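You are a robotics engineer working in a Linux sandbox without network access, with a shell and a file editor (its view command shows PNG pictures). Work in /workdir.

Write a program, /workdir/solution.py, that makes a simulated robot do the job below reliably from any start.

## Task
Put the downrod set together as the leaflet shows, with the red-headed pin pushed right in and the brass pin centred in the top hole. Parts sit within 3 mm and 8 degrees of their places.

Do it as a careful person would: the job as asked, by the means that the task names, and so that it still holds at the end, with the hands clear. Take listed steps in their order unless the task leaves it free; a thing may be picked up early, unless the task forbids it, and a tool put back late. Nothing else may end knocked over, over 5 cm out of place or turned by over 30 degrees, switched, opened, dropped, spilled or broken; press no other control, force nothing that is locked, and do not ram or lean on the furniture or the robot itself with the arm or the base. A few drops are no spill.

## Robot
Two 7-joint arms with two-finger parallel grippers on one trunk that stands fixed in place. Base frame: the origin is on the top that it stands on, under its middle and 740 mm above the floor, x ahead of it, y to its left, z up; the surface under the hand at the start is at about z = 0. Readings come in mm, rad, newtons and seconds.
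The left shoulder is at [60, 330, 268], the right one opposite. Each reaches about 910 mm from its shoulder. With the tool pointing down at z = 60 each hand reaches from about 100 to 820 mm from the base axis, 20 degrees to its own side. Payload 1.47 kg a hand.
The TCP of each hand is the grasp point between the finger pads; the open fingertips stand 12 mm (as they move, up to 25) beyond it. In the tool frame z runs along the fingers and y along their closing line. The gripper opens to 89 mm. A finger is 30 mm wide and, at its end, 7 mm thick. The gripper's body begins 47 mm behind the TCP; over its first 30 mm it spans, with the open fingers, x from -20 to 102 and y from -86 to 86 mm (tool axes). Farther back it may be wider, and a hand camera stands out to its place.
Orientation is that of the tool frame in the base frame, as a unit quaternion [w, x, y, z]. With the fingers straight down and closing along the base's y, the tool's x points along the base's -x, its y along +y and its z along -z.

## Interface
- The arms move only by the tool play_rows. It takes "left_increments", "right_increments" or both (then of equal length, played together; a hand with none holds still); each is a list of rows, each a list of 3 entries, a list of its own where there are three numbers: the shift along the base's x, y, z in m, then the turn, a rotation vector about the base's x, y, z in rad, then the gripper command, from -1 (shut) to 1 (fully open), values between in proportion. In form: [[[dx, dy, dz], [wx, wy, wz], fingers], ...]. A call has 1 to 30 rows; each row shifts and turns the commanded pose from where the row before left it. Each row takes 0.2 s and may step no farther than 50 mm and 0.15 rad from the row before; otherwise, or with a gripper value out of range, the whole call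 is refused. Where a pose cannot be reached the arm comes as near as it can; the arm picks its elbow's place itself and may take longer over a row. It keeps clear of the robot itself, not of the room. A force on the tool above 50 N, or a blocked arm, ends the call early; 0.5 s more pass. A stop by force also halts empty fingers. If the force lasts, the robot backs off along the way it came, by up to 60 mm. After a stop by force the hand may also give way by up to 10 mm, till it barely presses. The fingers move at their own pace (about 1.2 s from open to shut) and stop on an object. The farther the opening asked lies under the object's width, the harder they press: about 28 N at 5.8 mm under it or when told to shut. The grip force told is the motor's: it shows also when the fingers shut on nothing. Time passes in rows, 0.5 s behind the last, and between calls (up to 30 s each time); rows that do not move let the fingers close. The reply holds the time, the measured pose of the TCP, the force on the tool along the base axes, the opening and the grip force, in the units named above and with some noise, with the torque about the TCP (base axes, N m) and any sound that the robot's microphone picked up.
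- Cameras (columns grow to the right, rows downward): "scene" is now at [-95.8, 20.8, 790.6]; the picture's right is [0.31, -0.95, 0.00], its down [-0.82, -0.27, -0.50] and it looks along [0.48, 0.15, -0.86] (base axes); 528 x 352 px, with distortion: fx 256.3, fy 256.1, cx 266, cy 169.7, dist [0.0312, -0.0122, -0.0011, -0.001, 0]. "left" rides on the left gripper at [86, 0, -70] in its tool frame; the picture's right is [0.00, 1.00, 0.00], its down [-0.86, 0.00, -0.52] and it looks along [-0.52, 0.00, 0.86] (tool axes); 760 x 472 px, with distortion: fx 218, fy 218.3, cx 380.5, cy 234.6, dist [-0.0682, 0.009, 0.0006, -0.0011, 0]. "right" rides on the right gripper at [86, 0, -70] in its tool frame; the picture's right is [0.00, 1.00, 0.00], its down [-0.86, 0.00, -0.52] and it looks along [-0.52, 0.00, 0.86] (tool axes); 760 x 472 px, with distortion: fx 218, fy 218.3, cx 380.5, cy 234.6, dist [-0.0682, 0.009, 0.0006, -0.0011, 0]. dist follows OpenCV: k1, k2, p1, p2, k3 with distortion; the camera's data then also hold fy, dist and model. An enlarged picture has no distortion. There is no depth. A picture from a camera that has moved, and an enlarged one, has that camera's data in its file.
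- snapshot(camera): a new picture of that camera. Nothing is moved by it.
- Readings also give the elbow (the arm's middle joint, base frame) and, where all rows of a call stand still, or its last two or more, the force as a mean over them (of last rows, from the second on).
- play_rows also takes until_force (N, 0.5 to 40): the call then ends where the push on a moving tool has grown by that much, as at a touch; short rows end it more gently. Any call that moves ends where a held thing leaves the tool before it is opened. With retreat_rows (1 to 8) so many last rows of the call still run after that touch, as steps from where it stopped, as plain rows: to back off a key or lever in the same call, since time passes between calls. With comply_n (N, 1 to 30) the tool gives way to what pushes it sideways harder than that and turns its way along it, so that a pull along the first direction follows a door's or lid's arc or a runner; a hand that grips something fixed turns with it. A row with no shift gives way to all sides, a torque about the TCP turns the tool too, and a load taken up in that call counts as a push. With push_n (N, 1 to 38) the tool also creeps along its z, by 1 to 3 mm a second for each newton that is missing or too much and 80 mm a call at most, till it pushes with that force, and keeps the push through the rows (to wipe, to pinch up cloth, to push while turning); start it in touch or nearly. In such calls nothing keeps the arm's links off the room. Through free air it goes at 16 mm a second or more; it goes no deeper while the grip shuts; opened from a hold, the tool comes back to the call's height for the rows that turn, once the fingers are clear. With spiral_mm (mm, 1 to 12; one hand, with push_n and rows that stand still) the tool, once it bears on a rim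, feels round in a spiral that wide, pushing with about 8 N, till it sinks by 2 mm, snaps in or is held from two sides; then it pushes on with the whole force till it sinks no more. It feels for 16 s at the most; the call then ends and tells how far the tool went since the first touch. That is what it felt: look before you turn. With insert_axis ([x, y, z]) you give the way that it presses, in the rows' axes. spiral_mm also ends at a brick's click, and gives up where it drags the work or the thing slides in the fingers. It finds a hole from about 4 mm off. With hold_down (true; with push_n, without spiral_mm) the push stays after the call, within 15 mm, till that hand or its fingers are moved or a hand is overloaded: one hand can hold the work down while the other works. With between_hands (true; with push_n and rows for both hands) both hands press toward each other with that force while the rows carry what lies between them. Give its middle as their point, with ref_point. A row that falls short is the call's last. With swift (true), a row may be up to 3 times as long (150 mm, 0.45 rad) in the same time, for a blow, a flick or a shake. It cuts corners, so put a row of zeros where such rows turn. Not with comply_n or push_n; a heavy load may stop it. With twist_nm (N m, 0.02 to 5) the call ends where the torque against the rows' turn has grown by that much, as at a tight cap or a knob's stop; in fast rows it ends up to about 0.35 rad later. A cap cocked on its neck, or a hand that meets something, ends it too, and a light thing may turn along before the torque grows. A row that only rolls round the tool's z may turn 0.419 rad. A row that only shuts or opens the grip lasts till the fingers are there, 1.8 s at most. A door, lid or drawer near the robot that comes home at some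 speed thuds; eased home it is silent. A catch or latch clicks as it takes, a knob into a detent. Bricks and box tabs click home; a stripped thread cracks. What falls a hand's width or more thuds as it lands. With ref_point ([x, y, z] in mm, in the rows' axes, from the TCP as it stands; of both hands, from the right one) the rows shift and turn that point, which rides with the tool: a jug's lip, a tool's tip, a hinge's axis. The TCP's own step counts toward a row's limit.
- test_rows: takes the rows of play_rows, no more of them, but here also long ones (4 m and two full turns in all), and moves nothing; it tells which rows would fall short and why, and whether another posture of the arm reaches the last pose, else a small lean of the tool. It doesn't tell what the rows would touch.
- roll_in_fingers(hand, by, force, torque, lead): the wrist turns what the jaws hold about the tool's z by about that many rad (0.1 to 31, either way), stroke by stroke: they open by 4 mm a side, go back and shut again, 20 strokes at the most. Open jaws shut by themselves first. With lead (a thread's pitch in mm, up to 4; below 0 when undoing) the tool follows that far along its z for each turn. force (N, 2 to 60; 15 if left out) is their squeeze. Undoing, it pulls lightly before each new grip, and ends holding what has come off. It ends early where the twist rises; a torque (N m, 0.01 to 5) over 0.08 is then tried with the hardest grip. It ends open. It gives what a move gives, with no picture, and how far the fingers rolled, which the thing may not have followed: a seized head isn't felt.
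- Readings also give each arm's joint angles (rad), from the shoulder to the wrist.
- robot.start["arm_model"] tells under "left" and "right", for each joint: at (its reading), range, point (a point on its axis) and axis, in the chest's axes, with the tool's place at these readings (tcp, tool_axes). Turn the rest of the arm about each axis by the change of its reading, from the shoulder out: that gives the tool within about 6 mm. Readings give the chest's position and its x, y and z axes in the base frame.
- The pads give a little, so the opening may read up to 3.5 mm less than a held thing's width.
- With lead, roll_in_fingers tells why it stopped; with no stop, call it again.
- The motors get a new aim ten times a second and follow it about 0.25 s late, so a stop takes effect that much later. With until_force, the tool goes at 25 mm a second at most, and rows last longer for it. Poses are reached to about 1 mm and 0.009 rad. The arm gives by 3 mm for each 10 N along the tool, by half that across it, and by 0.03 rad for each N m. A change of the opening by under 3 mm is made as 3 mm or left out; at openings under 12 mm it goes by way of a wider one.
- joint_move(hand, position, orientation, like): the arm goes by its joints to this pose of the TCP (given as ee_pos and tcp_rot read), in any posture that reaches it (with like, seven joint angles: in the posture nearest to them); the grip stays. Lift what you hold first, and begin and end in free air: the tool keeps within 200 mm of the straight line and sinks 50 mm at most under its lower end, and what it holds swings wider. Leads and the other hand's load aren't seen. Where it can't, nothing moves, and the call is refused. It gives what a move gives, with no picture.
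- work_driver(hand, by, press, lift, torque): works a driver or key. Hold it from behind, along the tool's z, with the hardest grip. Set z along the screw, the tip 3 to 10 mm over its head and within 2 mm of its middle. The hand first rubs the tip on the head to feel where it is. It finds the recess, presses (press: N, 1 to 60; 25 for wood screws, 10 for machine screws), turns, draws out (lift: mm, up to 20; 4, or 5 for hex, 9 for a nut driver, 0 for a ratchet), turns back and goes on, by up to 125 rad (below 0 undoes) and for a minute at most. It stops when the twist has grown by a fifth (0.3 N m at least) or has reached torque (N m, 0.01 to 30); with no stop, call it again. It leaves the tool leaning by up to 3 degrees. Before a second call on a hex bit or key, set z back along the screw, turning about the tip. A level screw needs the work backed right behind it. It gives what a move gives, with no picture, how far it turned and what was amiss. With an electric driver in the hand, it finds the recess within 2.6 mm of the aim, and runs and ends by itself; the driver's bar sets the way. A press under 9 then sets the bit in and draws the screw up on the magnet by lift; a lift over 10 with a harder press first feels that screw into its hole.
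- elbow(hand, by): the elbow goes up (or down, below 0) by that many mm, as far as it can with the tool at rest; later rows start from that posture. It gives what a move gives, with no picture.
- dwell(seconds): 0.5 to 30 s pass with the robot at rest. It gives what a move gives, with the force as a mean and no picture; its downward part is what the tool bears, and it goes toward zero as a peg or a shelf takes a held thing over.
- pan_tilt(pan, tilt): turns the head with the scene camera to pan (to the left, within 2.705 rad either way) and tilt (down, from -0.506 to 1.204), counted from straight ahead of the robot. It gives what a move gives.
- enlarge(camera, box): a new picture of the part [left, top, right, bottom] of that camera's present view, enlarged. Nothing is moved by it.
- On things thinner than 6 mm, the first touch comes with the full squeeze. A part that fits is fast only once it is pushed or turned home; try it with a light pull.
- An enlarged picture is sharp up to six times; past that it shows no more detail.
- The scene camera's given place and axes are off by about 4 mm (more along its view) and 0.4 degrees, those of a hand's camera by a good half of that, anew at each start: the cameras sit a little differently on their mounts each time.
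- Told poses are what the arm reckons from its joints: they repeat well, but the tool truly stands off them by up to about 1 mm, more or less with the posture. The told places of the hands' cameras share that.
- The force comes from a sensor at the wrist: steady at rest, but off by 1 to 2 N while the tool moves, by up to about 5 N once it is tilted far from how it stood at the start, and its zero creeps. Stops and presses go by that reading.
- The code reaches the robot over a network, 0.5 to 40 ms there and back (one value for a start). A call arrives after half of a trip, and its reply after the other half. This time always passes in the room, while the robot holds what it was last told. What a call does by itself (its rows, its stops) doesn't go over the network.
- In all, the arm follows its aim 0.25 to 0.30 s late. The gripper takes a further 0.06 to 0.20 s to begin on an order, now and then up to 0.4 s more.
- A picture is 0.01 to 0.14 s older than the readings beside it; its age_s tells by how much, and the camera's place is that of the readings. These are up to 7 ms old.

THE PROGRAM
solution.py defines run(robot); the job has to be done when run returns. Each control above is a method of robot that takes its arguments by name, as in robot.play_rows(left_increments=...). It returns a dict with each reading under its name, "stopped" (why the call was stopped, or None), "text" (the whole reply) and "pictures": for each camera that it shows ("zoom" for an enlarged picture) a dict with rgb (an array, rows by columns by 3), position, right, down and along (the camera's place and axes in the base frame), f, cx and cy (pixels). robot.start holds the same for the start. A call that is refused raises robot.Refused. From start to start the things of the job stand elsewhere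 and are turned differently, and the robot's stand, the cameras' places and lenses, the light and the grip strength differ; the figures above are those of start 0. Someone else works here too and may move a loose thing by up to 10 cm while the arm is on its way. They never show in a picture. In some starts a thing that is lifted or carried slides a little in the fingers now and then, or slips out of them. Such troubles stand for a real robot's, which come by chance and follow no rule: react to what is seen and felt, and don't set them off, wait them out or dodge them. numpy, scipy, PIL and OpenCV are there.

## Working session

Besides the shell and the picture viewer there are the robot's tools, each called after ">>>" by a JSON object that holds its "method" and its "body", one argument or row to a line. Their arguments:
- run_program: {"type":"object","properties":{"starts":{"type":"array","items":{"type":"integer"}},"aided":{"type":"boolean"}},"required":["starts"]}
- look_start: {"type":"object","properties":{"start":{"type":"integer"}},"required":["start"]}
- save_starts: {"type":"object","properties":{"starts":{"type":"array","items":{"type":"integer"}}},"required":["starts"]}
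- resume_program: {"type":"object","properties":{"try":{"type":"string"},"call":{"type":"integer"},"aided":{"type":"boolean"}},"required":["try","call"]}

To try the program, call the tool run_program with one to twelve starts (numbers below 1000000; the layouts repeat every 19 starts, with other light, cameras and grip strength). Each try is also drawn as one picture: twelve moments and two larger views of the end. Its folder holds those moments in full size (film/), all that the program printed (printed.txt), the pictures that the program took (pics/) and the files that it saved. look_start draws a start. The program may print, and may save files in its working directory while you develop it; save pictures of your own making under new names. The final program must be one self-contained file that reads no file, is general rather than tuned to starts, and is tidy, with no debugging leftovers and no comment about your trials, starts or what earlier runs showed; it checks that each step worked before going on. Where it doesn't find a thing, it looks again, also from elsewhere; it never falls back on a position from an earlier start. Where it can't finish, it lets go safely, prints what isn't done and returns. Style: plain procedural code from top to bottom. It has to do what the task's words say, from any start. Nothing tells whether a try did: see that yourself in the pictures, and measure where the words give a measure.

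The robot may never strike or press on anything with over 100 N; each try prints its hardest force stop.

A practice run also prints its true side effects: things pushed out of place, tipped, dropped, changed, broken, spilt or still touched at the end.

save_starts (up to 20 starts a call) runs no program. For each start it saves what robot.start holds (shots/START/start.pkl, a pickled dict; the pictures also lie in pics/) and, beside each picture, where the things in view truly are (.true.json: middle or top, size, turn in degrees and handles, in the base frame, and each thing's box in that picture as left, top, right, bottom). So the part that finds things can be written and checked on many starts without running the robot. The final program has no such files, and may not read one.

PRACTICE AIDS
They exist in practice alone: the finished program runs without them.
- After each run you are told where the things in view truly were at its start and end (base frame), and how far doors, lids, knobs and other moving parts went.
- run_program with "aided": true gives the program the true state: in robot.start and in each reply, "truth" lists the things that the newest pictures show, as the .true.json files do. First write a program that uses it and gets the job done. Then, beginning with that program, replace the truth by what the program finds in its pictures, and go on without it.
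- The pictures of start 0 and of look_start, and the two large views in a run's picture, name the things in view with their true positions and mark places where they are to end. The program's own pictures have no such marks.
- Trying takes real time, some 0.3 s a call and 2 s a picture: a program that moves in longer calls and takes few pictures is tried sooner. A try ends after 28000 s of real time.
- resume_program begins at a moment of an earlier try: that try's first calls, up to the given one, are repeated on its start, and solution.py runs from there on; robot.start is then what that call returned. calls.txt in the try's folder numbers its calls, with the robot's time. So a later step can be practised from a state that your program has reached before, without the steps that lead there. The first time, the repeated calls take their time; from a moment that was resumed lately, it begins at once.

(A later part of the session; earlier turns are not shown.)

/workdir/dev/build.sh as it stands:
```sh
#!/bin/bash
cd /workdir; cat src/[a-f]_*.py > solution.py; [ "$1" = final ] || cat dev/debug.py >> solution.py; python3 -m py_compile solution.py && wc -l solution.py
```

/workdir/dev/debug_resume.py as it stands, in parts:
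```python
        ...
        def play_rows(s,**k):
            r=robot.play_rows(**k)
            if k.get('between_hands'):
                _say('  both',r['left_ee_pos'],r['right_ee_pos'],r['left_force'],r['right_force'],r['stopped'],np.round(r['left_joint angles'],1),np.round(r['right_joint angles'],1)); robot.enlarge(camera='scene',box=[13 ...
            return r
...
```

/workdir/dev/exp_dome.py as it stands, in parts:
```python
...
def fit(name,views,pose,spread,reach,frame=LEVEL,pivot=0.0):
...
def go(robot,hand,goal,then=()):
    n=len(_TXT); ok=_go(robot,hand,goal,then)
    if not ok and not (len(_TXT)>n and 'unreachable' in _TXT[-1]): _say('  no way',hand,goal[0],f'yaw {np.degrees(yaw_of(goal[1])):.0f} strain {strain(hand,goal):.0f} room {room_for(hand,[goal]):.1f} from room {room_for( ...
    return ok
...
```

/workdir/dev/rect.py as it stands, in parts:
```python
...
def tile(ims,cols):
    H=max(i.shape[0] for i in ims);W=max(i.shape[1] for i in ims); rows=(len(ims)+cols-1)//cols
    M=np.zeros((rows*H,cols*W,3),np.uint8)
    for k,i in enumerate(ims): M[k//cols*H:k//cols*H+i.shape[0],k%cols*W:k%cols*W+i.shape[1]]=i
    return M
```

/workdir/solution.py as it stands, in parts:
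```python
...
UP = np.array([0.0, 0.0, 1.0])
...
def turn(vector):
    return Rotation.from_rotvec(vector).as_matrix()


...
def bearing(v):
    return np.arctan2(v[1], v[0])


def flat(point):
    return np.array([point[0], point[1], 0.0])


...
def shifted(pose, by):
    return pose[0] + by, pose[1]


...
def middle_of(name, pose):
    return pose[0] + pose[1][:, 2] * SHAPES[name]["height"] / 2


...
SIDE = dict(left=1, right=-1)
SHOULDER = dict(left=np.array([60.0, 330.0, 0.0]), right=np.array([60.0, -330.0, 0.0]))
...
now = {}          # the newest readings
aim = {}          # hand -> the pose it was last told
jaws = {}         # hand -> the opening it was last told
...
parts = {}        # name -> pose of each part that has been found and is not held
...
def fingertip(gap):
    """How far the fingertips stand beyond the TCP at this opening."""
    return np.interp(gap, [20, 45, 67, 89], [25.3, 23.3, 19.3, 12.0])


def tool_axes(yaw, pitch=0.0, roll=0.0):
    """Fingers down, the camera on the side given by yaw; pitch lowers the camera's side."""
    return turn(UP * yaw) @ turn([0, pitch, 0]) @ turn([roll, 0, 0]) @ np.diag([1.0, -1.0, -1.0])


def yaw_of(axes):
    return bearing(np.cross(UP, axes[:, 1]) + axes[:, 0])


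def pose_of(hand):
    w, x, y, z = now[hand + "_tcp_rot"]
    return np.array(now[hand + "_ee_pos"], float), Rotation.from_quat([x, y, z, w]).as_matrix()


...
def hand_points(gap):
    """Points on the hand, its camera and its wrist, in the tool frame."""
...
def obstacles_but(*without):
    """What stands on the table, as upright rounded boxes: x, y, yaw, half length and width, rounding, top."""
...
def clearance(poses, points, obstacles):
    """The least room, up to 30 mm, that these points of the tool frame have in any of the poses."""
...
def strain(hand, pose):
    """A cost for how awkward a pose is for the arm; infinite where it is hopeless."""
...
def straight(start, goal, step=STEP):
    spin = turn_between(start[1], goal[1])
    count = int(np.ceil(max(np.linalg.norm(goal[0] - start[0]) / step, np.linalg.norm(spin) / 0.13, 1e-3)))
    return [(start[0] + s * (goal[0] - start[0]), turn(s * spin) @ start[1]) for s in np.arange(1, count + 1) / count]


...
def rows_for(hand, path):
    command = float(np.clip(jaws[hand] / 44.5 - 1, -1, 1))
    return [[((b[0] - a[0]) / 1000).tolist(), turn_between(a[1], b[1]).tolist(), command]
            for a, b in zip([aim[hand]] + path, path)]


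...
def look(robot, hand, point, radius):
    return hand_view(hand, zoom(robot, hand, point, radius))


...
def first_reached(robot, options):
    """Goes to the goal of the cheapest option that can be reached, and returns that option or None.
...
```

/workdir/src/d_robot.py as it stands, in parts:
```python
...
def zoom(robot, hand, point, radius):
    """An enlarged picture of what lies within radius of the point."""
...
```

```bash
cd /workdir && cat dev/exp_dome.py; head -5 runs/043_start309/calls.txt; ls runs/043_start309 runs/046_start309; sed -n 255,300p runs/040_start309/calls.txt | awk '{printf "%s:%s:%s ",$1,$2,$4}'; grep -n "" runs/043_start309/calls.txt | sed -n '270,300p' | awk '{printf "%s:%s:%s ",$1,$2,$4}'; head -12 runs/047_start309/log.txt | cut -c1-200
```

```text
# ---- development hooks
import pickle as _pk, sys as _sys, traceback as _tb, time as _time
_LOG=[]; _TXT=[]
np.set_printoptions(precision=2,suppress=True,linewidth=200)
def _say(*a): _TXT.append(f"{now.get('time_s',0):6.1f} "+' '.join(str(x) for x in a))
def _caller(k=2):
    f=_sys._getframe(k); n=[]
    while f and len(n)<2:
        if not f.f_code.co_name.startswith(('<','_')): n.append(f.f_code.co_name) if f.f_code.co_name not in ('travel','go','first_reached','fit_load','play') else 0
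        f=f.f_back
    return '<'.join(n)
_hv=hand_view
def hand_view(hand,picture):
    v=_hv(hand,picture)
    if '_log' not in picture:
        picture['_log']=dict(tag=_caller(3),h=hand,jpg=cv2.imencode('.jpg',picture['rgb'],[1,96])[1],draw={},i=len(_LOG)); _LOG.append(picture['_log'])
    picture['_log']['view']={k:x for k,x in v.items() if k!='rgb'}; v['log']=picture['_log']; return v
_fit=fit
def fit(name,views,pose,spread,reach,frame=LEVEL,pivot=0.0):
    p,s=_fit(name,views,pose,spread,reach,frame,pivot); c=_caller()
    if not c.startswith(("find_","any_att","quartered")):
        _say('  fit',name,c,'#',[v['log']['i'] for v in views],f'{s:.2f}','at',p[0],'d',frame.T@(p[0]-pose[0]),'rot',np.degrees(frame.T@turn_between(pose[1],p[1])),f'yaw {np.degrees(bearing(p[1][:,0])):.1f}')
        for v in views:
            v['log'].setdefault('fits',[]).append((name,pose,p,s))
            old=v['log']['draw'].get(name)
            if old is None or not c.startswith('pin_offset') or s>old[1]:
                v['log']['draw'][name]=(traced(name,v,p,*outline(SHAPES[name],(v['eye']-p[0])@p[1]))[1],s)
    return p,s
_play=play
def play(robot,hand,path,**o):
    try: return _play(robot,hand,path,**o)
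    finally: _say(hand[0],_caller(),len(path),pose_of(hand)[0],f'yaw {np.degrees(yaw_of(pose_of(hand)[1])):.0f} lean {np.degrees(np.arccos(min(1,-pose_of(hand)[1][2,2]))):.0f}','F',now[hand+'_force'],'w',now[hand+'_grip_width'],'q',np.round(now[hand+'_joint angles'],1),(now['stopped'] or '')[:90],now['text'][now['text'].find('sound'):][:60] if 'sound' in now['text'] else '')
_reach=reachable
def reachable(robot,hand,path):
    class R:
        Refused=robot.Refused
        def test_rows(self,**k):
            r=robot.test_rows(**k); t=r['text']; _WHY[0]=t[t.find('('):].split(';')[0][:60]+f'/{len(list(k.values())[0])})'; return r
    _WHY=['refused']; ok=_reach(R(),hand,path)
    if not ok: _say('  unreachable',_WHY[0],hand,path[-1][0],f'yaw {np.degrees(yaw_of(path[-1][1])):.0f} lean {np.degrees(np.arccos(min(1,-path[-1][1][2,2]))):.0f}')
    return ok
_scan=scan
def scan(robot,hand):
    old=dict(parts); _scan(robot,hand); _say('  scan #',len(_LOG)-1,{n:middle_of(n,p)[:2].round().tolist() for n,p in parts.items() if old.get(n) is not p},'rest' in world and (world['rest'][0][:2],round(np.degrees(bearing(world['rest'][1][:,0])))))
_cal=calibrate
def calibrate(robot,hand):
    r=_cal(robot,hand); _say('  cal',hand,cameras[hand]['mount']*[1,1,1,1e3,1e3,1e3],parts['coupling'][0],np.degrees(bearing(parts['coupling'][1][:,0]))); return r
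_any=any_attitude
def any_attitude(name,views,point,yaw,reach,hints=()):
    p,s=_any(name,views,point,yaw,reach,hints); c=_caller()
    if s>0.45 or c.startswith('measure'): _say('  attitude',name,c,'#',[v['log']['i'] for v in views],f'{s:.2f}','mid',middle_of(name,p),'axis',p[1][:,2])
    if not c.startswith('find_') or s>0.45:
        for v in views: v['log']['draw'][name+str(round(s,2))]=(traced(name,v,p,*outline(SHAPES[name],(v['eye']-p[0])@p[1]))[1],s)
    return p,s
_steady=steady_force
def steady_force(robot,hand,goal):
    d=goal[0]-aim[hand][0]; f=_steady(robot,hand,goal); _TXT.pop(); _say('    step',d,'at',pose_of(hand)[0],'F',f); return f
_travel=travel
def travel(robot,hand,goal,then=()):
    ok=_travel(robot,hand,goal,then); q=np.round(now[hand+'_joint angles'],1)
    if ok and str(q) not in _TXT[-1]: _say('  elbow',q,pose_of(hand)[0]-aim[hand][0])
    return ok
_take=take
def take(robot,hand,name,grasp):
    _say('  take',name,{k:round(float(grasp[k]),1) for k in('cost','room','direct')}); _take(robot,hand,name,grasp)
_step=do_step
def do_step(robot,name):
    _say('== STEP',name)
    try: _step(robot,name)
    except Setback as e: _say('!! SETBACK',e); raise
_run=run
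def run(robot):
    try: _run(robot)
    finally:
        _pk.dump(_LOG,open('log.pkl','wb')); open('log.txt','w').write('\n'.join(_TXT)+'\n')
_go=go
def go(robot,hand,goal,then=()):
    n=len(_TXT); ok=_go(robot,hand,goal,then)
    if not ok and not (len(_TXT)>n and 'unreachable' in _TXT[-1]): _say('  no way',hand,goal[0],f'yaw {np.degrees(yaw_of(goal[1])):.0f} strain {strain(hand,goal):.0f} room {room_for(hand,[goal]):.1f} from room {room_for(hand,[aim[hand]]):.1f}')
    return ok
_mr=make_room
def make_room(robot,name,poses,points):
    placed=poses[0][0]+points@poses[0][1].T
    _say('  make_room',name,poses[0][0],'leaflet',leaflet_gap(placed).min(),'boxes',box_gaps(placed,obstacles_but(name)).min(0),'low',placed[:,2].min(),{n:middle_of(n,p).round().tolist() for n,p in parts.items()})
    return _mr(robot,name,poses,points)
_begin=begin
def begin(robot):
    start=dict(robot.dwell(seconds=0.5)); start['pictures']={h:robot.snapshot(camera=h)['pictures'][h] for h in SIDE}
    class R:
        def __getattr__(s,k): return start if k=='start' else getattr(robot,k)
    _begin(R())
    o=np.array([244.5,173,0.]); A=turn(UP*np.radians(73))
    parts.update(coupling=(o,A),rod=(o+5*UP,A),cover=(o+6*UP,LEVEL),ring=(o+52.4*UP,LEVEL),red=(o+22*UP+20*A[:,0],axes_along(-A[:,0])))
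    fitted.extend(['coupling','rod','red','cover','ring']); measured.add('coupling')
    for h in SIDE: cameras[h]['known']=True
    lost['cup']=np.array([230.,-40,20])
    world['holder']=np.array([370,355,0.])
    search(robot,['cup','ball','brass','rest'])
_step2=do_step
def do_step(robot,name):
    if name in ('cup',): _step2(robot,name)
def do_step(robot,name):
    if name!='cup': return
    hand='right'; c=np.array([194.,-42,0])
    def raw(goal,gap,step=5,**o):
        jaws[hand]=gap; path=straight(aim[hand],goal,step); path=path+path[-1:]*3
        now.update(robot.play_rows(**{hand+'_increments':rows_for(hand,path)},**o)); aim[hand]=pose_of(hand) if now['stopped'] else goal
        return f"z {pose_of(hand)[0].round(1)} w {now[hand+'_grip_width']} gf {now[hand+'_grip_force']} F {now.get(hand+'_mean force',now[hand+'_force'])} {(now['stopped'] or '')[:70]}"
    for pitch,edge,gap in ((0,0,0),(0,0,85),(0.35,10,0),(0.75,13,0),(0.75,13,85)):
        tool=tool_axes(2.0,pitch)
        pose=(c+14*UP-tool@[edge,0,12],tool)
        jaws[hand]=89.
        if not go(robot,hand,shifted(pose,70*UP),[pose]): print('no way'); continue
        print('pitch',pitch,'gap',gap,'goal z',pose[0][2].round(1))
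        print('  down',raw(pose,89.,until_force=4))
        print('  shut',raw(aim[hand],gap)); print('  shut',raw(aim[hand],gap))
        low=aim[hand]
        print('  up 5',raw(shifted(aim[hand],5*UP),gap,2))
        print('  up 20',raw(shifted(aim[hand],15*UP),gap,3))
        ok=now[hand+'_grip_width']>80 and gap==0
        if ok or gap: print('  back',raw(shifted(low,UP),gap,3,until_force=4))
        raw(aim[hand],89.); raw(aim[hand],89.); raw(shifted(pose,70*UP),89.,10)
1 2.4 s play_rows
2 4.3 s play_rows
3 6.7 s play_rows
4 12.4 s play_rows
5 13.6 s pan_tilt
runs/043_start309:
calls.txt
film
film.png
log.pkl
log.txt
pics
printed.txt
solution.py

runs/046_start309:
calls.txt
film
film.png
log.pkl
log.txt
pics
printed.txt
solution.py
255:377.1:test_rows 256:378.8:play_rows 257:378.8:enlarge 258:382.1:test_rows 259:383.2:play_rows 260:383.3:enlarge 261:386.5:test_rows 262:387.6:play_rows 263:387.6:enlarge 264:390.9:test_rows 265:392.0:play_rows 266:392.0:enlarge 267:395.2:test_rows 268:396.4:play_rows 269:396.4:enlarge 270:399.6:test_rows 271:400.7:play_rows 272:400.7:enlarge 273:404.0:test_rows 274:405.1:play_rows 275:405.1:enlarge 276:408.3:test_rows 277:409.4:play_rows 278:409.4:enlarge 279:412.7:test_rows 280:419.3:play_rows 281:420.6:play_rows 282:421.7:elbow 270:270:399.0:play_rows 271:271:399.8:elbow 272:272:399.8:test_rows 273:273:405.2:play_rows 274:274:405.2:enlarge 275:275:411.5:test_rows 276:276:415.9:play_rows 277:277:419.4:play_rows 278:278:421.0:play_rows 279:279:422.3:play_rows 280:280:424.1:play_rows 281:281:426.2:play_rows 282:282:429.8:play_rows 283:283:431.1:play_rows 284:284:433.3:play_rows 285:285:433.3:test_rows 286:286:434.5:play_rows 287:287:438.0:play_rows 288:288:439.8:play_rows 289:289:441.1:play_rows 290:290:442.8:play_rows 291:291:444.9:play_rows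 292:292:447.0:play_rows 293:293:448.3:play_rows 294:294:449.7:play_rows 295:295:452.0:play_rows 296:296:452.0:test_rows 297:297:453.8:play_rows 298:298:457.2:play_rows 299:299:459.0:play_rows 300:300:460.3:play_rows  382.1 l move<begin 6 [370.6 547.4 360. ] yaw 110 lean 0 F [-0.2, 0.5, -0.2] w 20.0 q [-0.3 -0.3 -0.2  2.  -0.1  1.5  1.4]  
 384.2 l begin<begin 6 [240.6 456.6 359.8] yaw 115 lean 0 F [0.2, 0.6, 0.1] w 20.0 q [-0.4 -0.9 -0.1  2.3 -0.1  1.7  1.5]  
 385.7 r move<begin 3 [320.1 -49.3 360.5] yaw 73 lean 0 F [-0.3, 0.1, 0.1] w 20.8 q [ 1.1 -0.3 -0.2  2.  -0.1  1.5 -0.4]  
 389.7 r begin<begin 15 [ 208.7 -169.2  360.4] yaw -33 lean 0 F [-0.4, 0.0, 0.2] w 20.8 q [ 0.7 -0.9  0.1  2.3  0.1  1.7  1.3]  
 394.2 l park<begin 6 [371.9 548.2 340.3] yaw 150 lean 0 F [0.0, 0.7, -0.1] w 20.0 q [-0.5 -0.3 -0.1  2.1 -0.   1.4  2. ]  
 399.0 r park<begin 19 [ 371.  -548.3  339.4] yaw -149 lean 0 F [-0.4, 0.1, 0.5] w 20.8 q [-0.1 -0.4 -0.4  2.1 -0.1  1.4  2.1]  
 405.2 r search<begin 22 [229.7 -40.  260.6] yaw -0 lean 0 F [-0.3, 0.0, 0.2] w 20.8 q [ 0.8 -0.5  0.2  2.4  0.1  1.2  1. ]  
 405.2   attitude cup find_fallen<scan # [0] 0.82 mid [196.67 -40.99  24.23] axis [-0.02  0.   -1.  ]
 405.2   attitude cup find_fallen<scan # [0] 0.57 mid [ 108.04 -287.33   35.52] axis [-0.62 -0.53  0.58]
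 405.2   attitude cup find_fallen<scan # [0] 0.58 mid [ 98.26 273.99  35.87] axis [-0.62  0.55  0.56]
 405.2   scan # 0 {'cup': [197.0, -41.0], 'ball': [353.0, 175.0], 'brass': [272.0, -45.0]} (array([291.24, -24.48]), 0)
 405.2 == STEP cup
```

```bash
cd /workdir && python3 - <<'EOF'
s=open('dev/exp_dome.py').read()
head=s[:s.index("_step2=do_step")]
open('dev/resume309.py','w').write(head)
open('dev/exp_inside.py','w').write('''
def do_step(robot,name):
    if name!='cup': return
    hand='right'; c=flat(middle_of('cup',parts['cup'])); print('cup',c)
    def raw(goal,gap,step=5,**o):
        jaws[hand]=gap; path=straight(aim[hand],goal,step); path=path+path[-1:]*3
        now.update(robot.play_rows(**{hand+'_increments':rows_for(hand,path)},**o)); aim[hand]=pose_of(hand) if now['stopped'] else goal
        return f"z {pose_of(hand)[0].round(1)} w {now[hand+'_grip_width']} gf {now[hand+'_grip_force']} F {now.get(hand+'_mean force',now[hand+'_force'])} {(now['stopped'] or '')[:90]}"
    tool=tool_axes(bearing(c-SHOULDER[hand])-np.pi/2,-np.pi/4)
    corner=np.array([-15.,0,fingertip(0)]); print('low corner',(tool@corner)[2],(tool@(corner*[-1,1,1]))[2])
    for depth,gap in ((3,20),(4.5,20),(2,20),(6,20),(3,13)):
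        pose=(c+46*UP-tool@corner,tool)
        jaws[hand]=0.
        if not go(robot,hand,shifted(pose,50*UP),[pose]): print('no way'); continue
        v=look(robot,hand,c+30*UP,65); p,s=fit('cup',[v],(c+46*UP,turn([np.pi,0,0])),[5,5,0,0,0,0],8); print('seen',p[0],round(s,2))
        if depth==3 and gap==20: p=(c,0)
        c=flat(p[0]); pose=(c+46*UP-tool@corner,tool)
        print('depth',depth,'gap',gap,'level z',pose[0].round(1))
        raw(shifted(pose,4*UP),0)
        print('  down',raw(shifted(pose,-13*UP),0.,1.5,until_force=2))
        print('  up',raw(shifted(aim[hand],(pose[0][2]-depth-aim[hand][0][2])*UP),0.,2))
        print('  open',raw(aim[hand],gap)); print('  open',raw(aim[hand],gap))
        low=aim[hand]
        print('  up 5',raw(shifted(aim[hand],5*UP),gap,2))
        print('  up 20',raw(shifted(aim[hand],15*UP),gap,3)); look(robot,hand,c+40*UP,65)
        print('  back',raw(shifted(low,0.5*UP),gap,3,until_force=3))
        raw(aim[hand],0.); raw(aim[hand],0.); raw(shifted(pose,50*UP),0.,10)
''')
EOF
dev/build.sh final && cat dev/resume309.py dev/exp_inside.py >> solution.py
```

```text
2110 solution.py
```

>>> {"method": "resume_program", "body": {
  "try": "040_start309",
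  "call": 257
}}

```text
start 309: the program ran to its end; ended at 418 s after 20 calls; force stops 0; side effects: none; picture: runs/054_start309/film.png
truly, at the start (base frame, mm): motor coupling middle [230.0, 341.0, 18.0], turned 80.0 degrees; short downrod middle [370.0, 355.0, 73.0], turned -60.0 degrees; red-headed pin middle [233.0, -134.0, 5.0], turned -26.0 degrees; coupling cover middle [136.0, 130.0, 23.0], turned 108.0 degrees; trim ring middle [173.0, 16.0, 6.0], turned 174.0 degrees; ceiling cup middle [343.0, -154.0, 23.0], turned -1.0 degrees; hanger ball middle [351.0, 176.0, 15.0], turned 52.0 degrees; brass pin middle [271.0, -46.0, 6.0], turned -100.0 degrees; downrod leaflet middle [597.0, 38.0, 133.0], turned -84.0 degrees
truly, at the end (base frame, mm): motor coupling middle [244.0, 173.0, 18.0], turned 73.0 degrees; short downrod middle [245.0, 173.0, 78.0], turned -107.0 degrees; coupling cover middle [244.0, 173.0, 29.0], turned 101.0 degrees; trim ring middle [244.0, 173.0, 58.0], turned 172.0 degrees; ceiling cup middle [194.0, -42.0, 23.0], turned 74.0 degrees; hanger ball middle [351.0, 176.0, 15.0], turned 52.0 degrees; brass pin middle [271.0, -46.0, 6.0], turned -100.0 degrees
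cup [196.2  -41.16   0.  ]
low corner -28.49640328181786 -7.283199846221437
no way
no way
no way
no way
no way
The downrod set is together.
```

```bash
cd /workdir; tail -8 runs/054_start309/log.txt | cut -c1-200
```

```text
 405.0   attitude cup find_fallen<scan # [0] 0.61 mid [ 85.64 269.83  33.2 ] axis [-0.07  0.7   0.71]
 405.0   scan # 0 {'cup': [196.0, -41.0], 'ball': [352.0, 175.0], 'brass': [272.0, -45.0]} (array([290.76, -24.83]), 0)
 405.0   no way right [189.61 -38.06 124.5 ] yaw -25 strain inf room -38.8 from room 30.0
 405.0   no way right [189.61 -38.06 124.5 ] yaw -25 strain inf room -38.8 from room 30.0
 405.0   no way right [189.61 -38.06 124.5 ] yaw -25 strain inf room -38.8 from room 30.0
 405.0   no way right [189.61 -38.06 124.5 ] yaw -25 strain inf room -38.8 from room 30.0
 405.0   no way right [189.61 -38.06 124.5 ] yaw -25 strain inf room -38.8 from room 30.0
 417.2 r park<finish 22 [ 370.8 -548.6  339. ] yaw -150 lean 0 F [-0.4, 0.2, 0.3] w 20.8 q [-0.1 -0.4 -0.4  2.1 -0.1  1.4  2.1]  
```

```bash
cd /workdir && python3 - <<'EOF'
s=open('dev/exp_inside.py').read()
a=s.index("    tool=tool_axes(bearing"); b=s.index("    for depth,gap in")
s=s[:a]+'''    options=[]
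    for h,yaw,sign in itertools.product(SIDE,np.arange(24)*np.pi/12,(1,-1)):
        tool=tool_axes(yaw,sign*np.pi/4); corner=np.array([15.*sign,0,fingertip(0)]); pose=(c+46*UP-tool@corner,tool)
        room=clearance([shifted(pose,-9*UP)],hand_points(10),obstacles_but('cup'))
        options.append(dict(cost=strain(h,pose)+(30-room if room>4 else np.inf),hand=h,goal=shifted(pose,50*UP),then=[pose],gap=0.,corner=corner,sign=sign))
    o=first_reached(robot,options); hand,tool,corner=o['hand'],o['goal'][1],o['corner']; print(hand,o['sign'],np.degrees(yaw_of(tool)),o['cost'])
'''+s[b:]
open('dev/exp_inside.py','w').write(s)
EOF
dev/build.sh final && cat dev/resume309.py dev/exp_inside.py >> solution.py
```

```text
2110 solution.py
```

>>> {"method": "resume_program", "body": {
  "try": "040_start309",
  "call": 257
}}

```text
start 309: the program ran to its end; ended at 571 s after 111 calls; force stops 0; side effects: none; picture: runs/055_start309/film.png
truly, at the start (base frame, mm): motor coupling middle [230.0, 341.0, 18.0], turned 80.0 degrees; short downrod middle [370.0, 355.0, 73.0], turned -60.0 degrees; red-headed pin middle [233.0, -134.0, 5.0], turned -26.0 degrees; coupling cover middle [136.0, 130.0, 23.0], turned 108.0 degrees; trim ring middle [173.0, 16.0, 6.0], turned 174.0 degrees; ceiling cup middle [343.0, -154.0, 23.0], turned -1.0 degrees; hanger ball middle [351.0, 176.0, 15.0], turned 52.0 degrees; brass pin middle [271.0, -46.0, 6.0], turned -100.0 degrees; downrod leaflet middle [597.0, 38.0, 133.0], turned -84.0 degrees
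truly, at the end (base frame, mm): motor coupling middle [244.0, 173.0, 18.0], turned 73.0 degrees; short downrod middle [245.0, 173.0, 78.0], turned -107.0 degrees; coupling cover middle [244.0, 173.0, 29.0], turned 101.0 degrees; trim ring middle [244.0, 173.0, 58.0], turned 172.0 degrees; ceiling cup middle [195.0, -44.0, 23.0], turned 74.0 degrees; hanger ball middle [351.0, 176.0, 15.0], turned 52.0 degrees; brass pin middle [271.0, -46.0, 6.0], turned -100.0 degrees
s much as was asked; the 
  up z [202.  -40.4  70.3] w 0.0 gf 15.7 F [-0.73, 0.92, 0.73] 
  open z [201.9 -40.4  70.1] w 21.2 gf 0.1 F [-1.43, 0.92, 0.64] 
  open z [202.  -40.4  70.2] w 21.2 gf 0.1 F [-3.0, 0.8, 1.94] 
  up 5 z [202.6 -40.2  75.4] w 20.8 gf 0.0 F [-0.61, 0.66, 0.17] 
  up 20 z [201.9 -39.9  89.9] w 20.8 gf 0.1 F [-0.45, 0.76, -0.03] 
  back z [202.5 -40.2  71. ] w 20.8 gf 0.1 F [-1.04, 0.6, 1.37] 
seen [195.35 -42.1   46.  ] 0.76
depth 2 gap 20 level z [202.4 -40.2  74.5]
  down z [203.2 -40.5  64.8] w 0.0 gf 16.3 F [-0.45, 0.96, 0.74] stopped in row 12 (left hand): the force on the tool changed by as much as was asked; the 
  up z [202.6 -40.7  72.2] w 0.0 gf 16.6 F [-0.43, 0.72, 0.7] 
  open z [203.  -41.2  73.5] w 19.6 gf 0.1 F [-0.68, 0.78, 3.57] 
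  open z [203.  -41.2  73.5] w 19.6 gf 0.1 F [-0.6, 1.02, 4.81] 
  up 5 z [203.3 -40.1  77.7] w 20.0 gf 0.0 F [-0.58, 1.25, 1.04] 
  up 20 z [202.8 -40.4  92.7] w 20.0 gf 0.0 F [-0.5, 0.88, 1.1] 
  back z [203.4 -40.4  73.9] w 20.0 gf 0.0 F [-0.5, 0.88, 1.1] stopped in row 8 (left hand): the force on the tool changed by as much as was asked; the c
seen [195.58 -42.82  46.  ] 0.76
depth 6 gap 20 level z [202.6 -40.9  74.5]
  down z [202.2 -41.2  63.6] w 0.0 gf 16.2 F [-0.64, 0.78, 0.87] stopped in row 12 (left hand): the force on the tool changed by as much as was asked; the 
  up z [202.1 -41.2  68.3] w 0.0 gf 16.3 F [-0.43, 0.57, 0.84] 
  open z [201.7 -41.2  68.2] w 20.8 gf 0.1 F [-1.16, 0.61, 0.6] 
  open z [201.7 -41.2  68.2] w 20.8 gf 0.0 F [-1.81, 0.62, 0.92] 
  up 5 z [202.3 -41.1  73.4] w 20.4 gf 0.0 F [-0.74, 0.62, 0.12] 
  up 20 z [201.9 -41.   88.9] w 20.4 gf 0.1 F [-0.75, 0.81, 0.27] 
  back z [201.3 -41.4  69. ] w 20.8 gf 0.0 F [-2.02, 0.5, 1.46] 
seen [195.77 -43.03  46.  ] 0.76
depth 3 gap 13 level z [202.8 -41.1  74.5]
  down z [201.9 -41.8  63.3] w 0.0 gf 15.5 F [-0.34, 0.9, 0.88] stopped in row 13 (left hand): the force on the tool changed by as much as was asked; the 
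  up z [202.1 -41.9  71.1] w 0.0 gf 14.8 F [-0.38, 0.94, 0.94] 
  open z [202.  -42.   71.4] w 12.4 gf 0.0 F [-0.89, 0.86, 1.76] 
  open z [202.  -42.   71.4] w 12.4 gf 0.0 F [-1.38, 0.49, 2.49] 
  up 5 z [202.3 -41.5  76.7] w 12.8 gf 0.0 F [-0.28, 1.01, 1.06] 
  up 20 z [202.3 -41.8  91.7] w 12.8 gf 0.0 F [-0.43, 0.83, 0.95] 
  back z [202.  -42.1  73.6] w 12.8 gf 0.0 F [-0.94, 1.07, 5.35] stopped in row 9 (left hand): the force on the tool changed by as much as was asked; the c
The downrod set is together.
```

```bash
cd /workdir && head -22 runs/055_start309/printed.txt | cut -c1-150; ls runs/055_start309/pics | grep png | tr '\n' ' '; python3 - <<'EOF'
import glob,cv2,sys
sys.path.insert(0,'/workdir/dev')
from rect import tile
fs=sorted(glob.glob('/workdir/runs/055_start309/pics/*zoom.png'))[-10:]
ims=[cv2.resize(cv2.imread(f),(480,300)) for f in fs]
cv2.imwrite('/workdir/pics/inside.png',tile(ims[0::2]+[ims[0]*0]+ims[1::2]+[ims[0]*0],3))
EOF
```

```text
cup [196.26 -41.16   0.  ]
left -1 -165.0 1.3433297146070997
seen [194.2  -41.78  46.  ] 0.76
depth 3 gap 20 level z [203.3 -39.3  74.5]
  down z [202.8 -39.6  65. ] w 0.0 gf 15.5 F [-0.48, 0.43, 1.01] stopped in row 13 (left hand): the force on the tool changed by as much as was asked;
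  up z [202.5 -39.8  71. ] w 0.0 gf 15.2 F [-0.81, 0.58, 1.38] 
  open z [202.7 -40.   71.9] w 20.8 gf 0.0 F [-1.09, 0.58, 2.85] 
  open z [202.7 -40.   71.9] w 20.8 gf 0.1 F [-1.31, 0.48, 3.89] 
  up 5 z [203.  -39.9  76.6] w 20.0 gf 0.0 F [-0.69, 0.58, 1.13] 
  up 20 z [202.6 -39.7  92.1] w 20.0 gf 0.1 F [-0.47, 0.78, 0.97] 
  back z [202.3 -40.   74.1] w 20.0 gf 0.0 F [-0.47, 0.78, 0.97] stopped in row 8 (left hand): the force on the tool changed by as much as was asked; 
seen [195.67 -42.31  46.  ] 0.76
depth 4.5 gap 20 level z [202.7 -40.4  74.5]
  down z [202.1 -40.1  63.6] w 0.0 gf 15.5 F [-0.36, 0.9, 1.06] stopped in row 12 (left hand): the force on the tool changed by as much as was asked; 
  up z [202.  -40.4  70.3] w 0.0 gf 15.7 F [-0.73, 0.92, 0.73] 
  open z [201.9 -40.4  70.1] w 21.2 gf 0.1 F [-1.43, 0.92, 0.64] 
  open z [202.  -40.4  70.2] w 21.2 gf 0.1 F [-3.0, 0.8, 1.94] 
  up 5 z [202.6 -40.2  75.4] w 20.8 gf 0.0 F [-0.61, 0.66, 0.17] 
  up 20 z [201.9 -39.9  89.9] w 20.8 gf 0.1 F [-0.45, 0.76, -0.03] 
  back z [202.5 -40.2  71. ] w 20.8 gf 0.1 F [-1.04, 0.6, 1.37] 
seen [195.35 -42.1   46.  ] 0.76
depth 2 gap 20 level z [202.4 -40.2  74.5]
295_zoom.png 297_left.png 298_right.png 304_zoom.png 313_zoom.png 325_zoom.png 334_zoom.png 342_zoom.png 351_zoom.png 359_zoom.png 368_zoom.png 376_zoom.png 384_zoom.png 393_zoom.png 401_zoom.png 
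```

View /workdir/pics/inside.png

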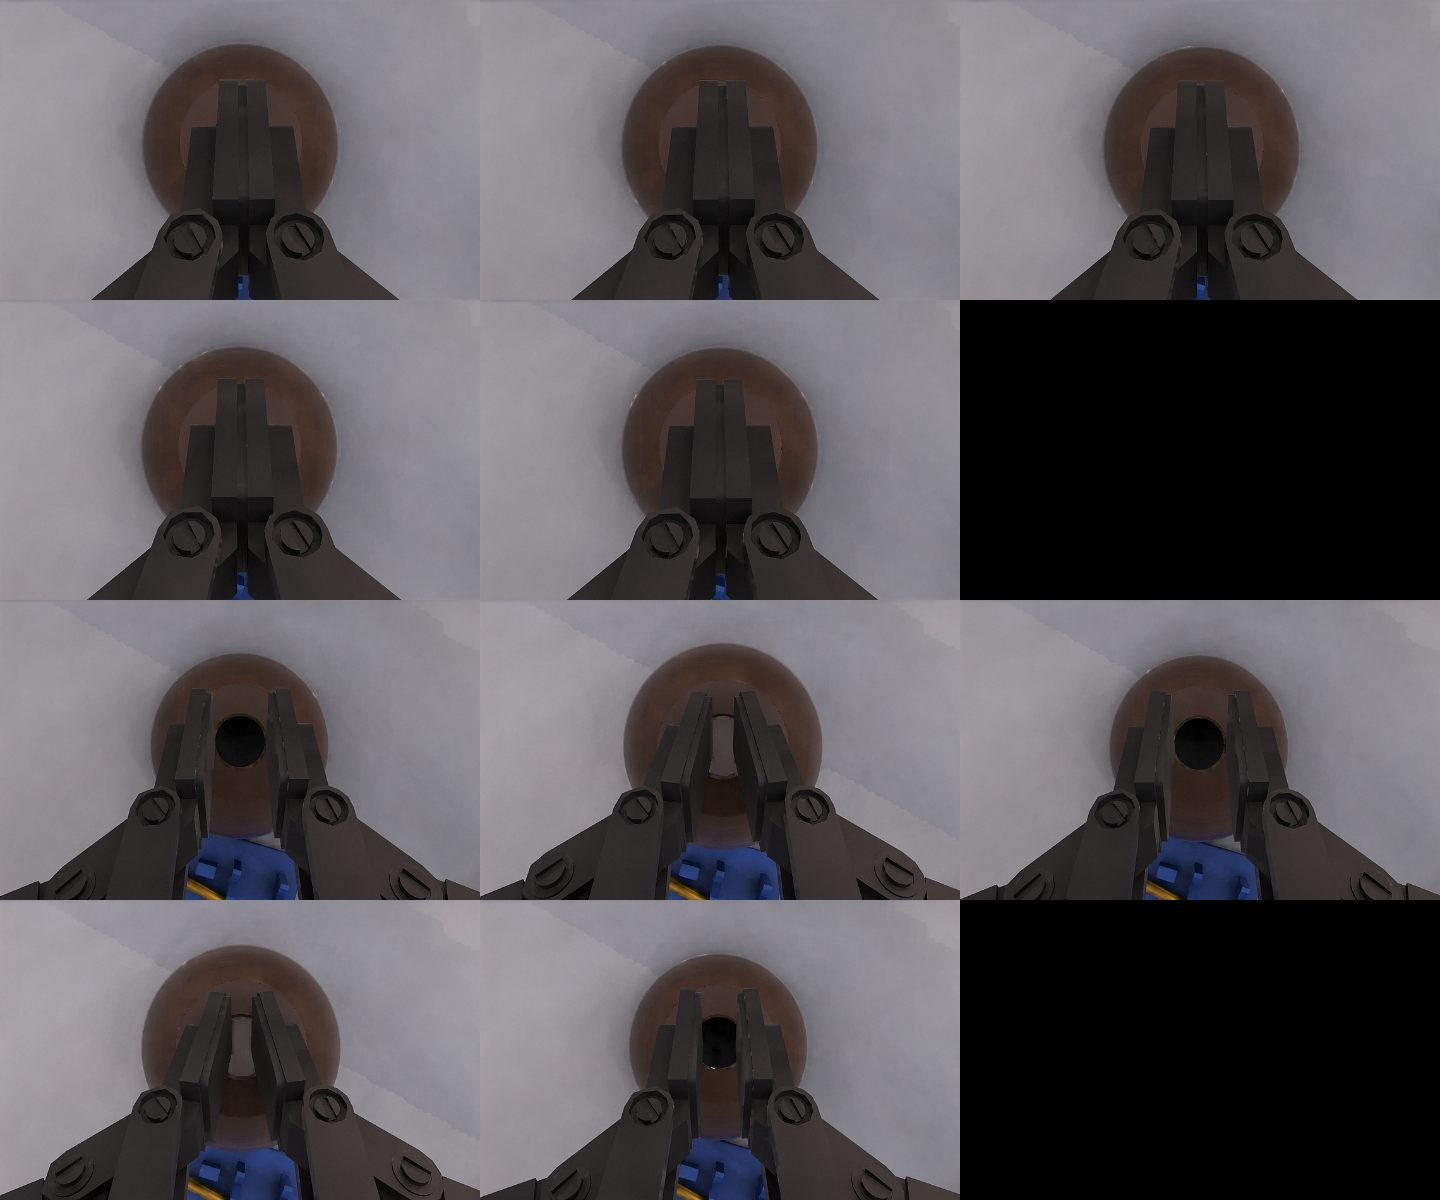

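```bash
cd /workdir && python3 - <<'EOF'
s=open('dev/exp_inside.py').read()
s=s[:s.index("    options=[]")]+'''    def swung(pose,sign,angle,corner):
        R=turn(-sign*angle*pose[1][:,1]*np.sign((turn(0.1*pose[1][:,1])@pose[1])[:,2]@pose[1][:,0])*-1)
        p=pose[0]+pose[1]@corner; return p-R@pose[1]@corner,R@pose[1]
    options=[]
    for h,yaw,sign in itertools.product(SIDE,np.arange(24)*np.pi/12,(1,-1)):
        tool=tool_axes(yaw,sign*np.pi/4); corner=np.array([15.*sign,0,fingertip(0)]); pose=(c+46*UP-tool@corner,tool)
        t2=tool_axes(yaw,-sign*0.75); end=(c+72*UP-t2@corner,t2)
        room=clearance([shifted(pose,-9*UP),end],hand_points(10),obstacles_but('cup'))
        options.append(dict(cost=strain(h,pose)+strain(h,end)+(30-room if room>4 else np.inf),hand=h,goal=shifted(pose,50*UP),then=[pose,end],gap=0.,corner=corner,sign=sign,yaw=yaw))
    o=first_reached(robot,options); hand,tool,corner,sign,yaw=o['hand'],o['goal'][1],o['corner'],o['sign'],o['yaw']; print(hand,o['sign'],np.degrees(yaw_of(tool)),o['cost'])
    robot.pan_tilt(pan=-0.1,tilt=1.15)
    for rise,gap in ((1,20),(3,20),(1,30),(3,30),(1,40)):
        pose=(c+46*UP-tool@corner,tool)
        jaws[hand]=0.
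        if not go(robot,hand,shifted(pose,50*UP),[pose]): print('no way'); continue
        v=look(robot,hand,c+30*UP,65); p,s=fit('cup',[v],(c+46*UP,turn([np.pi,0,0])),[5,5,0,0,0,0],8)
        c=flat(p[0]); pose=(c+46*UP-tool@corner,tool)
        print('rise',rise,'gap',gap,round(s,2))
        raw(shifted(pose,4*UP),0)
        print('  down',raw(shifted(pose,-13*UP),0.,1.5,until_force=2)[:75])
        raw(shifted(aim[hand],rise*UP),0.,2)
        print('  open',raw(aim[hand],gap))
        low=aim[hand]; tip=low[0]+tool@corner
        r=raw(shifted(aim[hand],30*UP),gap,3); print('  up',r)
        for a in (0.2,-0.3,-0.75,0.2,np.pi/4):
            t=tool_axes(yaw,sign*a); r=raw((tip+30*UP-t@corner,t),gap,5)
            if a==-0.75: print('  turned',r); look(robot,hand,c+60*UP,75)
        print('  back',raw(shifted(low,0.5*UP),gap,3,until_force=3)[:75])
        raw(aim[hand],0.); raw(shifted(pose,50*UP),0.,10)
'''
open('dev/exp_inside2.py','w').write(s)
EOF
dev/build.sh final && cat dev/resume309.py dev/exp_inside2.py >> solution.py
```

```text
2110 solution.py
```

>>> {"method": "resume_program", "body": {
  "try": "040_start309",
  "call": 257
}}

```text
start 309: the program ran to its end; ended at 606 s after 121 calls; force stops 0; side effects: none; picture: runs/056_start309/film.png
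truly, at the start (base frame, mm): motor coupling middle [230.0, 341.0, 18.0], turned 80.0 degrees; short downrod middle [370.0, 355.0, 73.0], turned -60.0 degrees; red-headed pin middle [233.0, -134.0, 5.0], turned -26.0 degrees; coupling cover middle [136.0, 130.0, 23.0], turned 108.0 degrees; trim ring middle [173.0, 16.0, 6.0], turned 174.0 degrees; ceiling cup middle [343.0, -154.0, 23.0], turned -1.0 degrees; hanger ball middle [351.0, 176.0, 15.0], turned 52.0 degrees; brass pin middle [271.0, -46.0, 6.0], turned -100.0 degrees; downrod leaflet middle [597.0, 38.0, 133.0], turned -84.0 degrees
truly, at the end (base frame, mm): motor coupling middle [244.0, 173.0, 18.0], turned 73.0 degrees; short downrod middle [245.0, 173.0, 78.0], turned -107.0 degrees; coupling cover middle [244.0, 173.0, 29.0], turned 101.0 degrees; trim ring middle [244.0, 173.0, 58.0], turned 172.0 degrees; ceiling cup middle [193.0, -42.0, 23.0], turned 76.0 degrees; hanger ball middle [351.0, 176.0, 15.0], turned 52.0 degrees; brass pin middle [271.0, -46.0, 6.0], turned -100.0 degrees
cup [195.93 -41.05   0.  ]
right -1 119.99999999999999 9.224333481826802
rise 1 gap 20 0.75
  down z [196.1 -46.1  64.5] w 0.0 gf 16.3 F [-0.33, 0.16, 0.13] stopped in row 12
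  open z [195.6 -46.3  66. ] w 20.8 gf 0.0 F [-0.42, 0.53, 2.12] 
  up z [195.4 -46.7  94.7] w 20.4 gf 0.0 F [-0.08, 0.02, -0.82] 
  turned z [178.  -16.   74.8] w 20.4 gf 0.0 F [-0.14, -0.06, -0.75] 
  back z [196.7 -45.7  68.4] w 20.4 gf 0.1 F [-0.29, 0.08, -0.69] stopped in row 1
rise 3 gap 20 0.74
  down z [194.2 -44.5  65.6] w 0.0 gf 15.4 F [-0.32, -0.18, 0.08] stopped in row 1
  open z [194.4 -45.3  69. ] w 20.4 gf 0.1 F [-0.17, 0.34, 0.67] 
  up z [194.2 -45.2  98.2] w 20.4 gf 0.1 F [-0.29, 0.04, -0.57] 
  turned z [177.2 -14.5  78. ] w 20.4 gf 0.1 F [-0.2, -0.03, -0.79] 
  back z [194.7 -44.8  68.7] w 20.4 gf 0.1 F [0.03, 0.33, 1.56] 
rise 1 gap 30 0.74
  down z [194.7 -43.8  64.4] w 0.0 gf 16.4 F [-0.06, 0.19, 0.23] stopped in row 12
  open z [195.1 -43.3  66.1] w 32.0 gf 0.0 F [-0.57, 0.48, 2.59] 
  up z [194.  -43.8  95. ] w 31.6 gf 0.0 F [-0.17, -0.2, -0.72] 
  turned z [177.3 -13.2  75.4] w 31.6 gf 0.0 F [0.0, -0.02, -0.69] 
  back z [194.7 -43.3  67.5] w 31.6 gf 0.1 F [-0.3, 0.06, -0.8] stopped in row 11 
rise 3 gap 30 0.74
  down z [195.3 -43.7  64.4] w 0.0 gf 15.7 F [-0.12, -0.08, 0.21] stopped in row 1
  open z [194.6 -43.7  67.4] w 31.6 gf 0.1 F [-0.07, -0.12, -0.05] 
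  up z [194.9 -44.2  97.7] w 31.6 gf 0.1 F [-0.26, 0.0, -0.62] 
  turned z [177.2 -13.2  77.1] w 31.6 gf 0.0 F [0.16, -0.24, -0.94] 
  back z [195.2 -44.   67.8] w 31.6 gf 0.1 F [0.04, 0.02, 0.69] 
rise 1 gap 40 0.74
  down z [194.4 -44.8  64.5] w 0.0 gf 16.1 F [-0.19, -0.04, 0.11] stopped in row 1
  open z [193.7 -44.4  65.9] w 42.4 gf 0.0 F [-0.35, -0.06, 0.31] 
  up z [193.9 -44.7  96. ] w 42.0 gf 0.0 F [-0.1, -0.19, -0.82] 
  turned z [176.2 -14.   75.8] w 42.0 gf 0.1 F [-0.12, -0.17, -0.75] 
  back z [194.7 -44.8  65.9] w 42.4 gf 0.0 F [-0.27, 0.32, 0.66] 
The downrod set is together.
```

```bash
cd /workdir && python3 - <<'EOF'
import glob,cv2,sys
sys.path.insert(0,'/workdir/dev')
from rect import tile
fs=sorted(glob.glob('/workdir/runs/056_start309/pics/*zoom.png'))[-10:]
ims=[cv2.resize(cv2.imread(f),(480,300)) for f in fs]
cv2.imwrite('/workdir/pics/inside.png',tile(ims[1::2]+[ims[0]],3))
EOF
```

```text
(no output)
```

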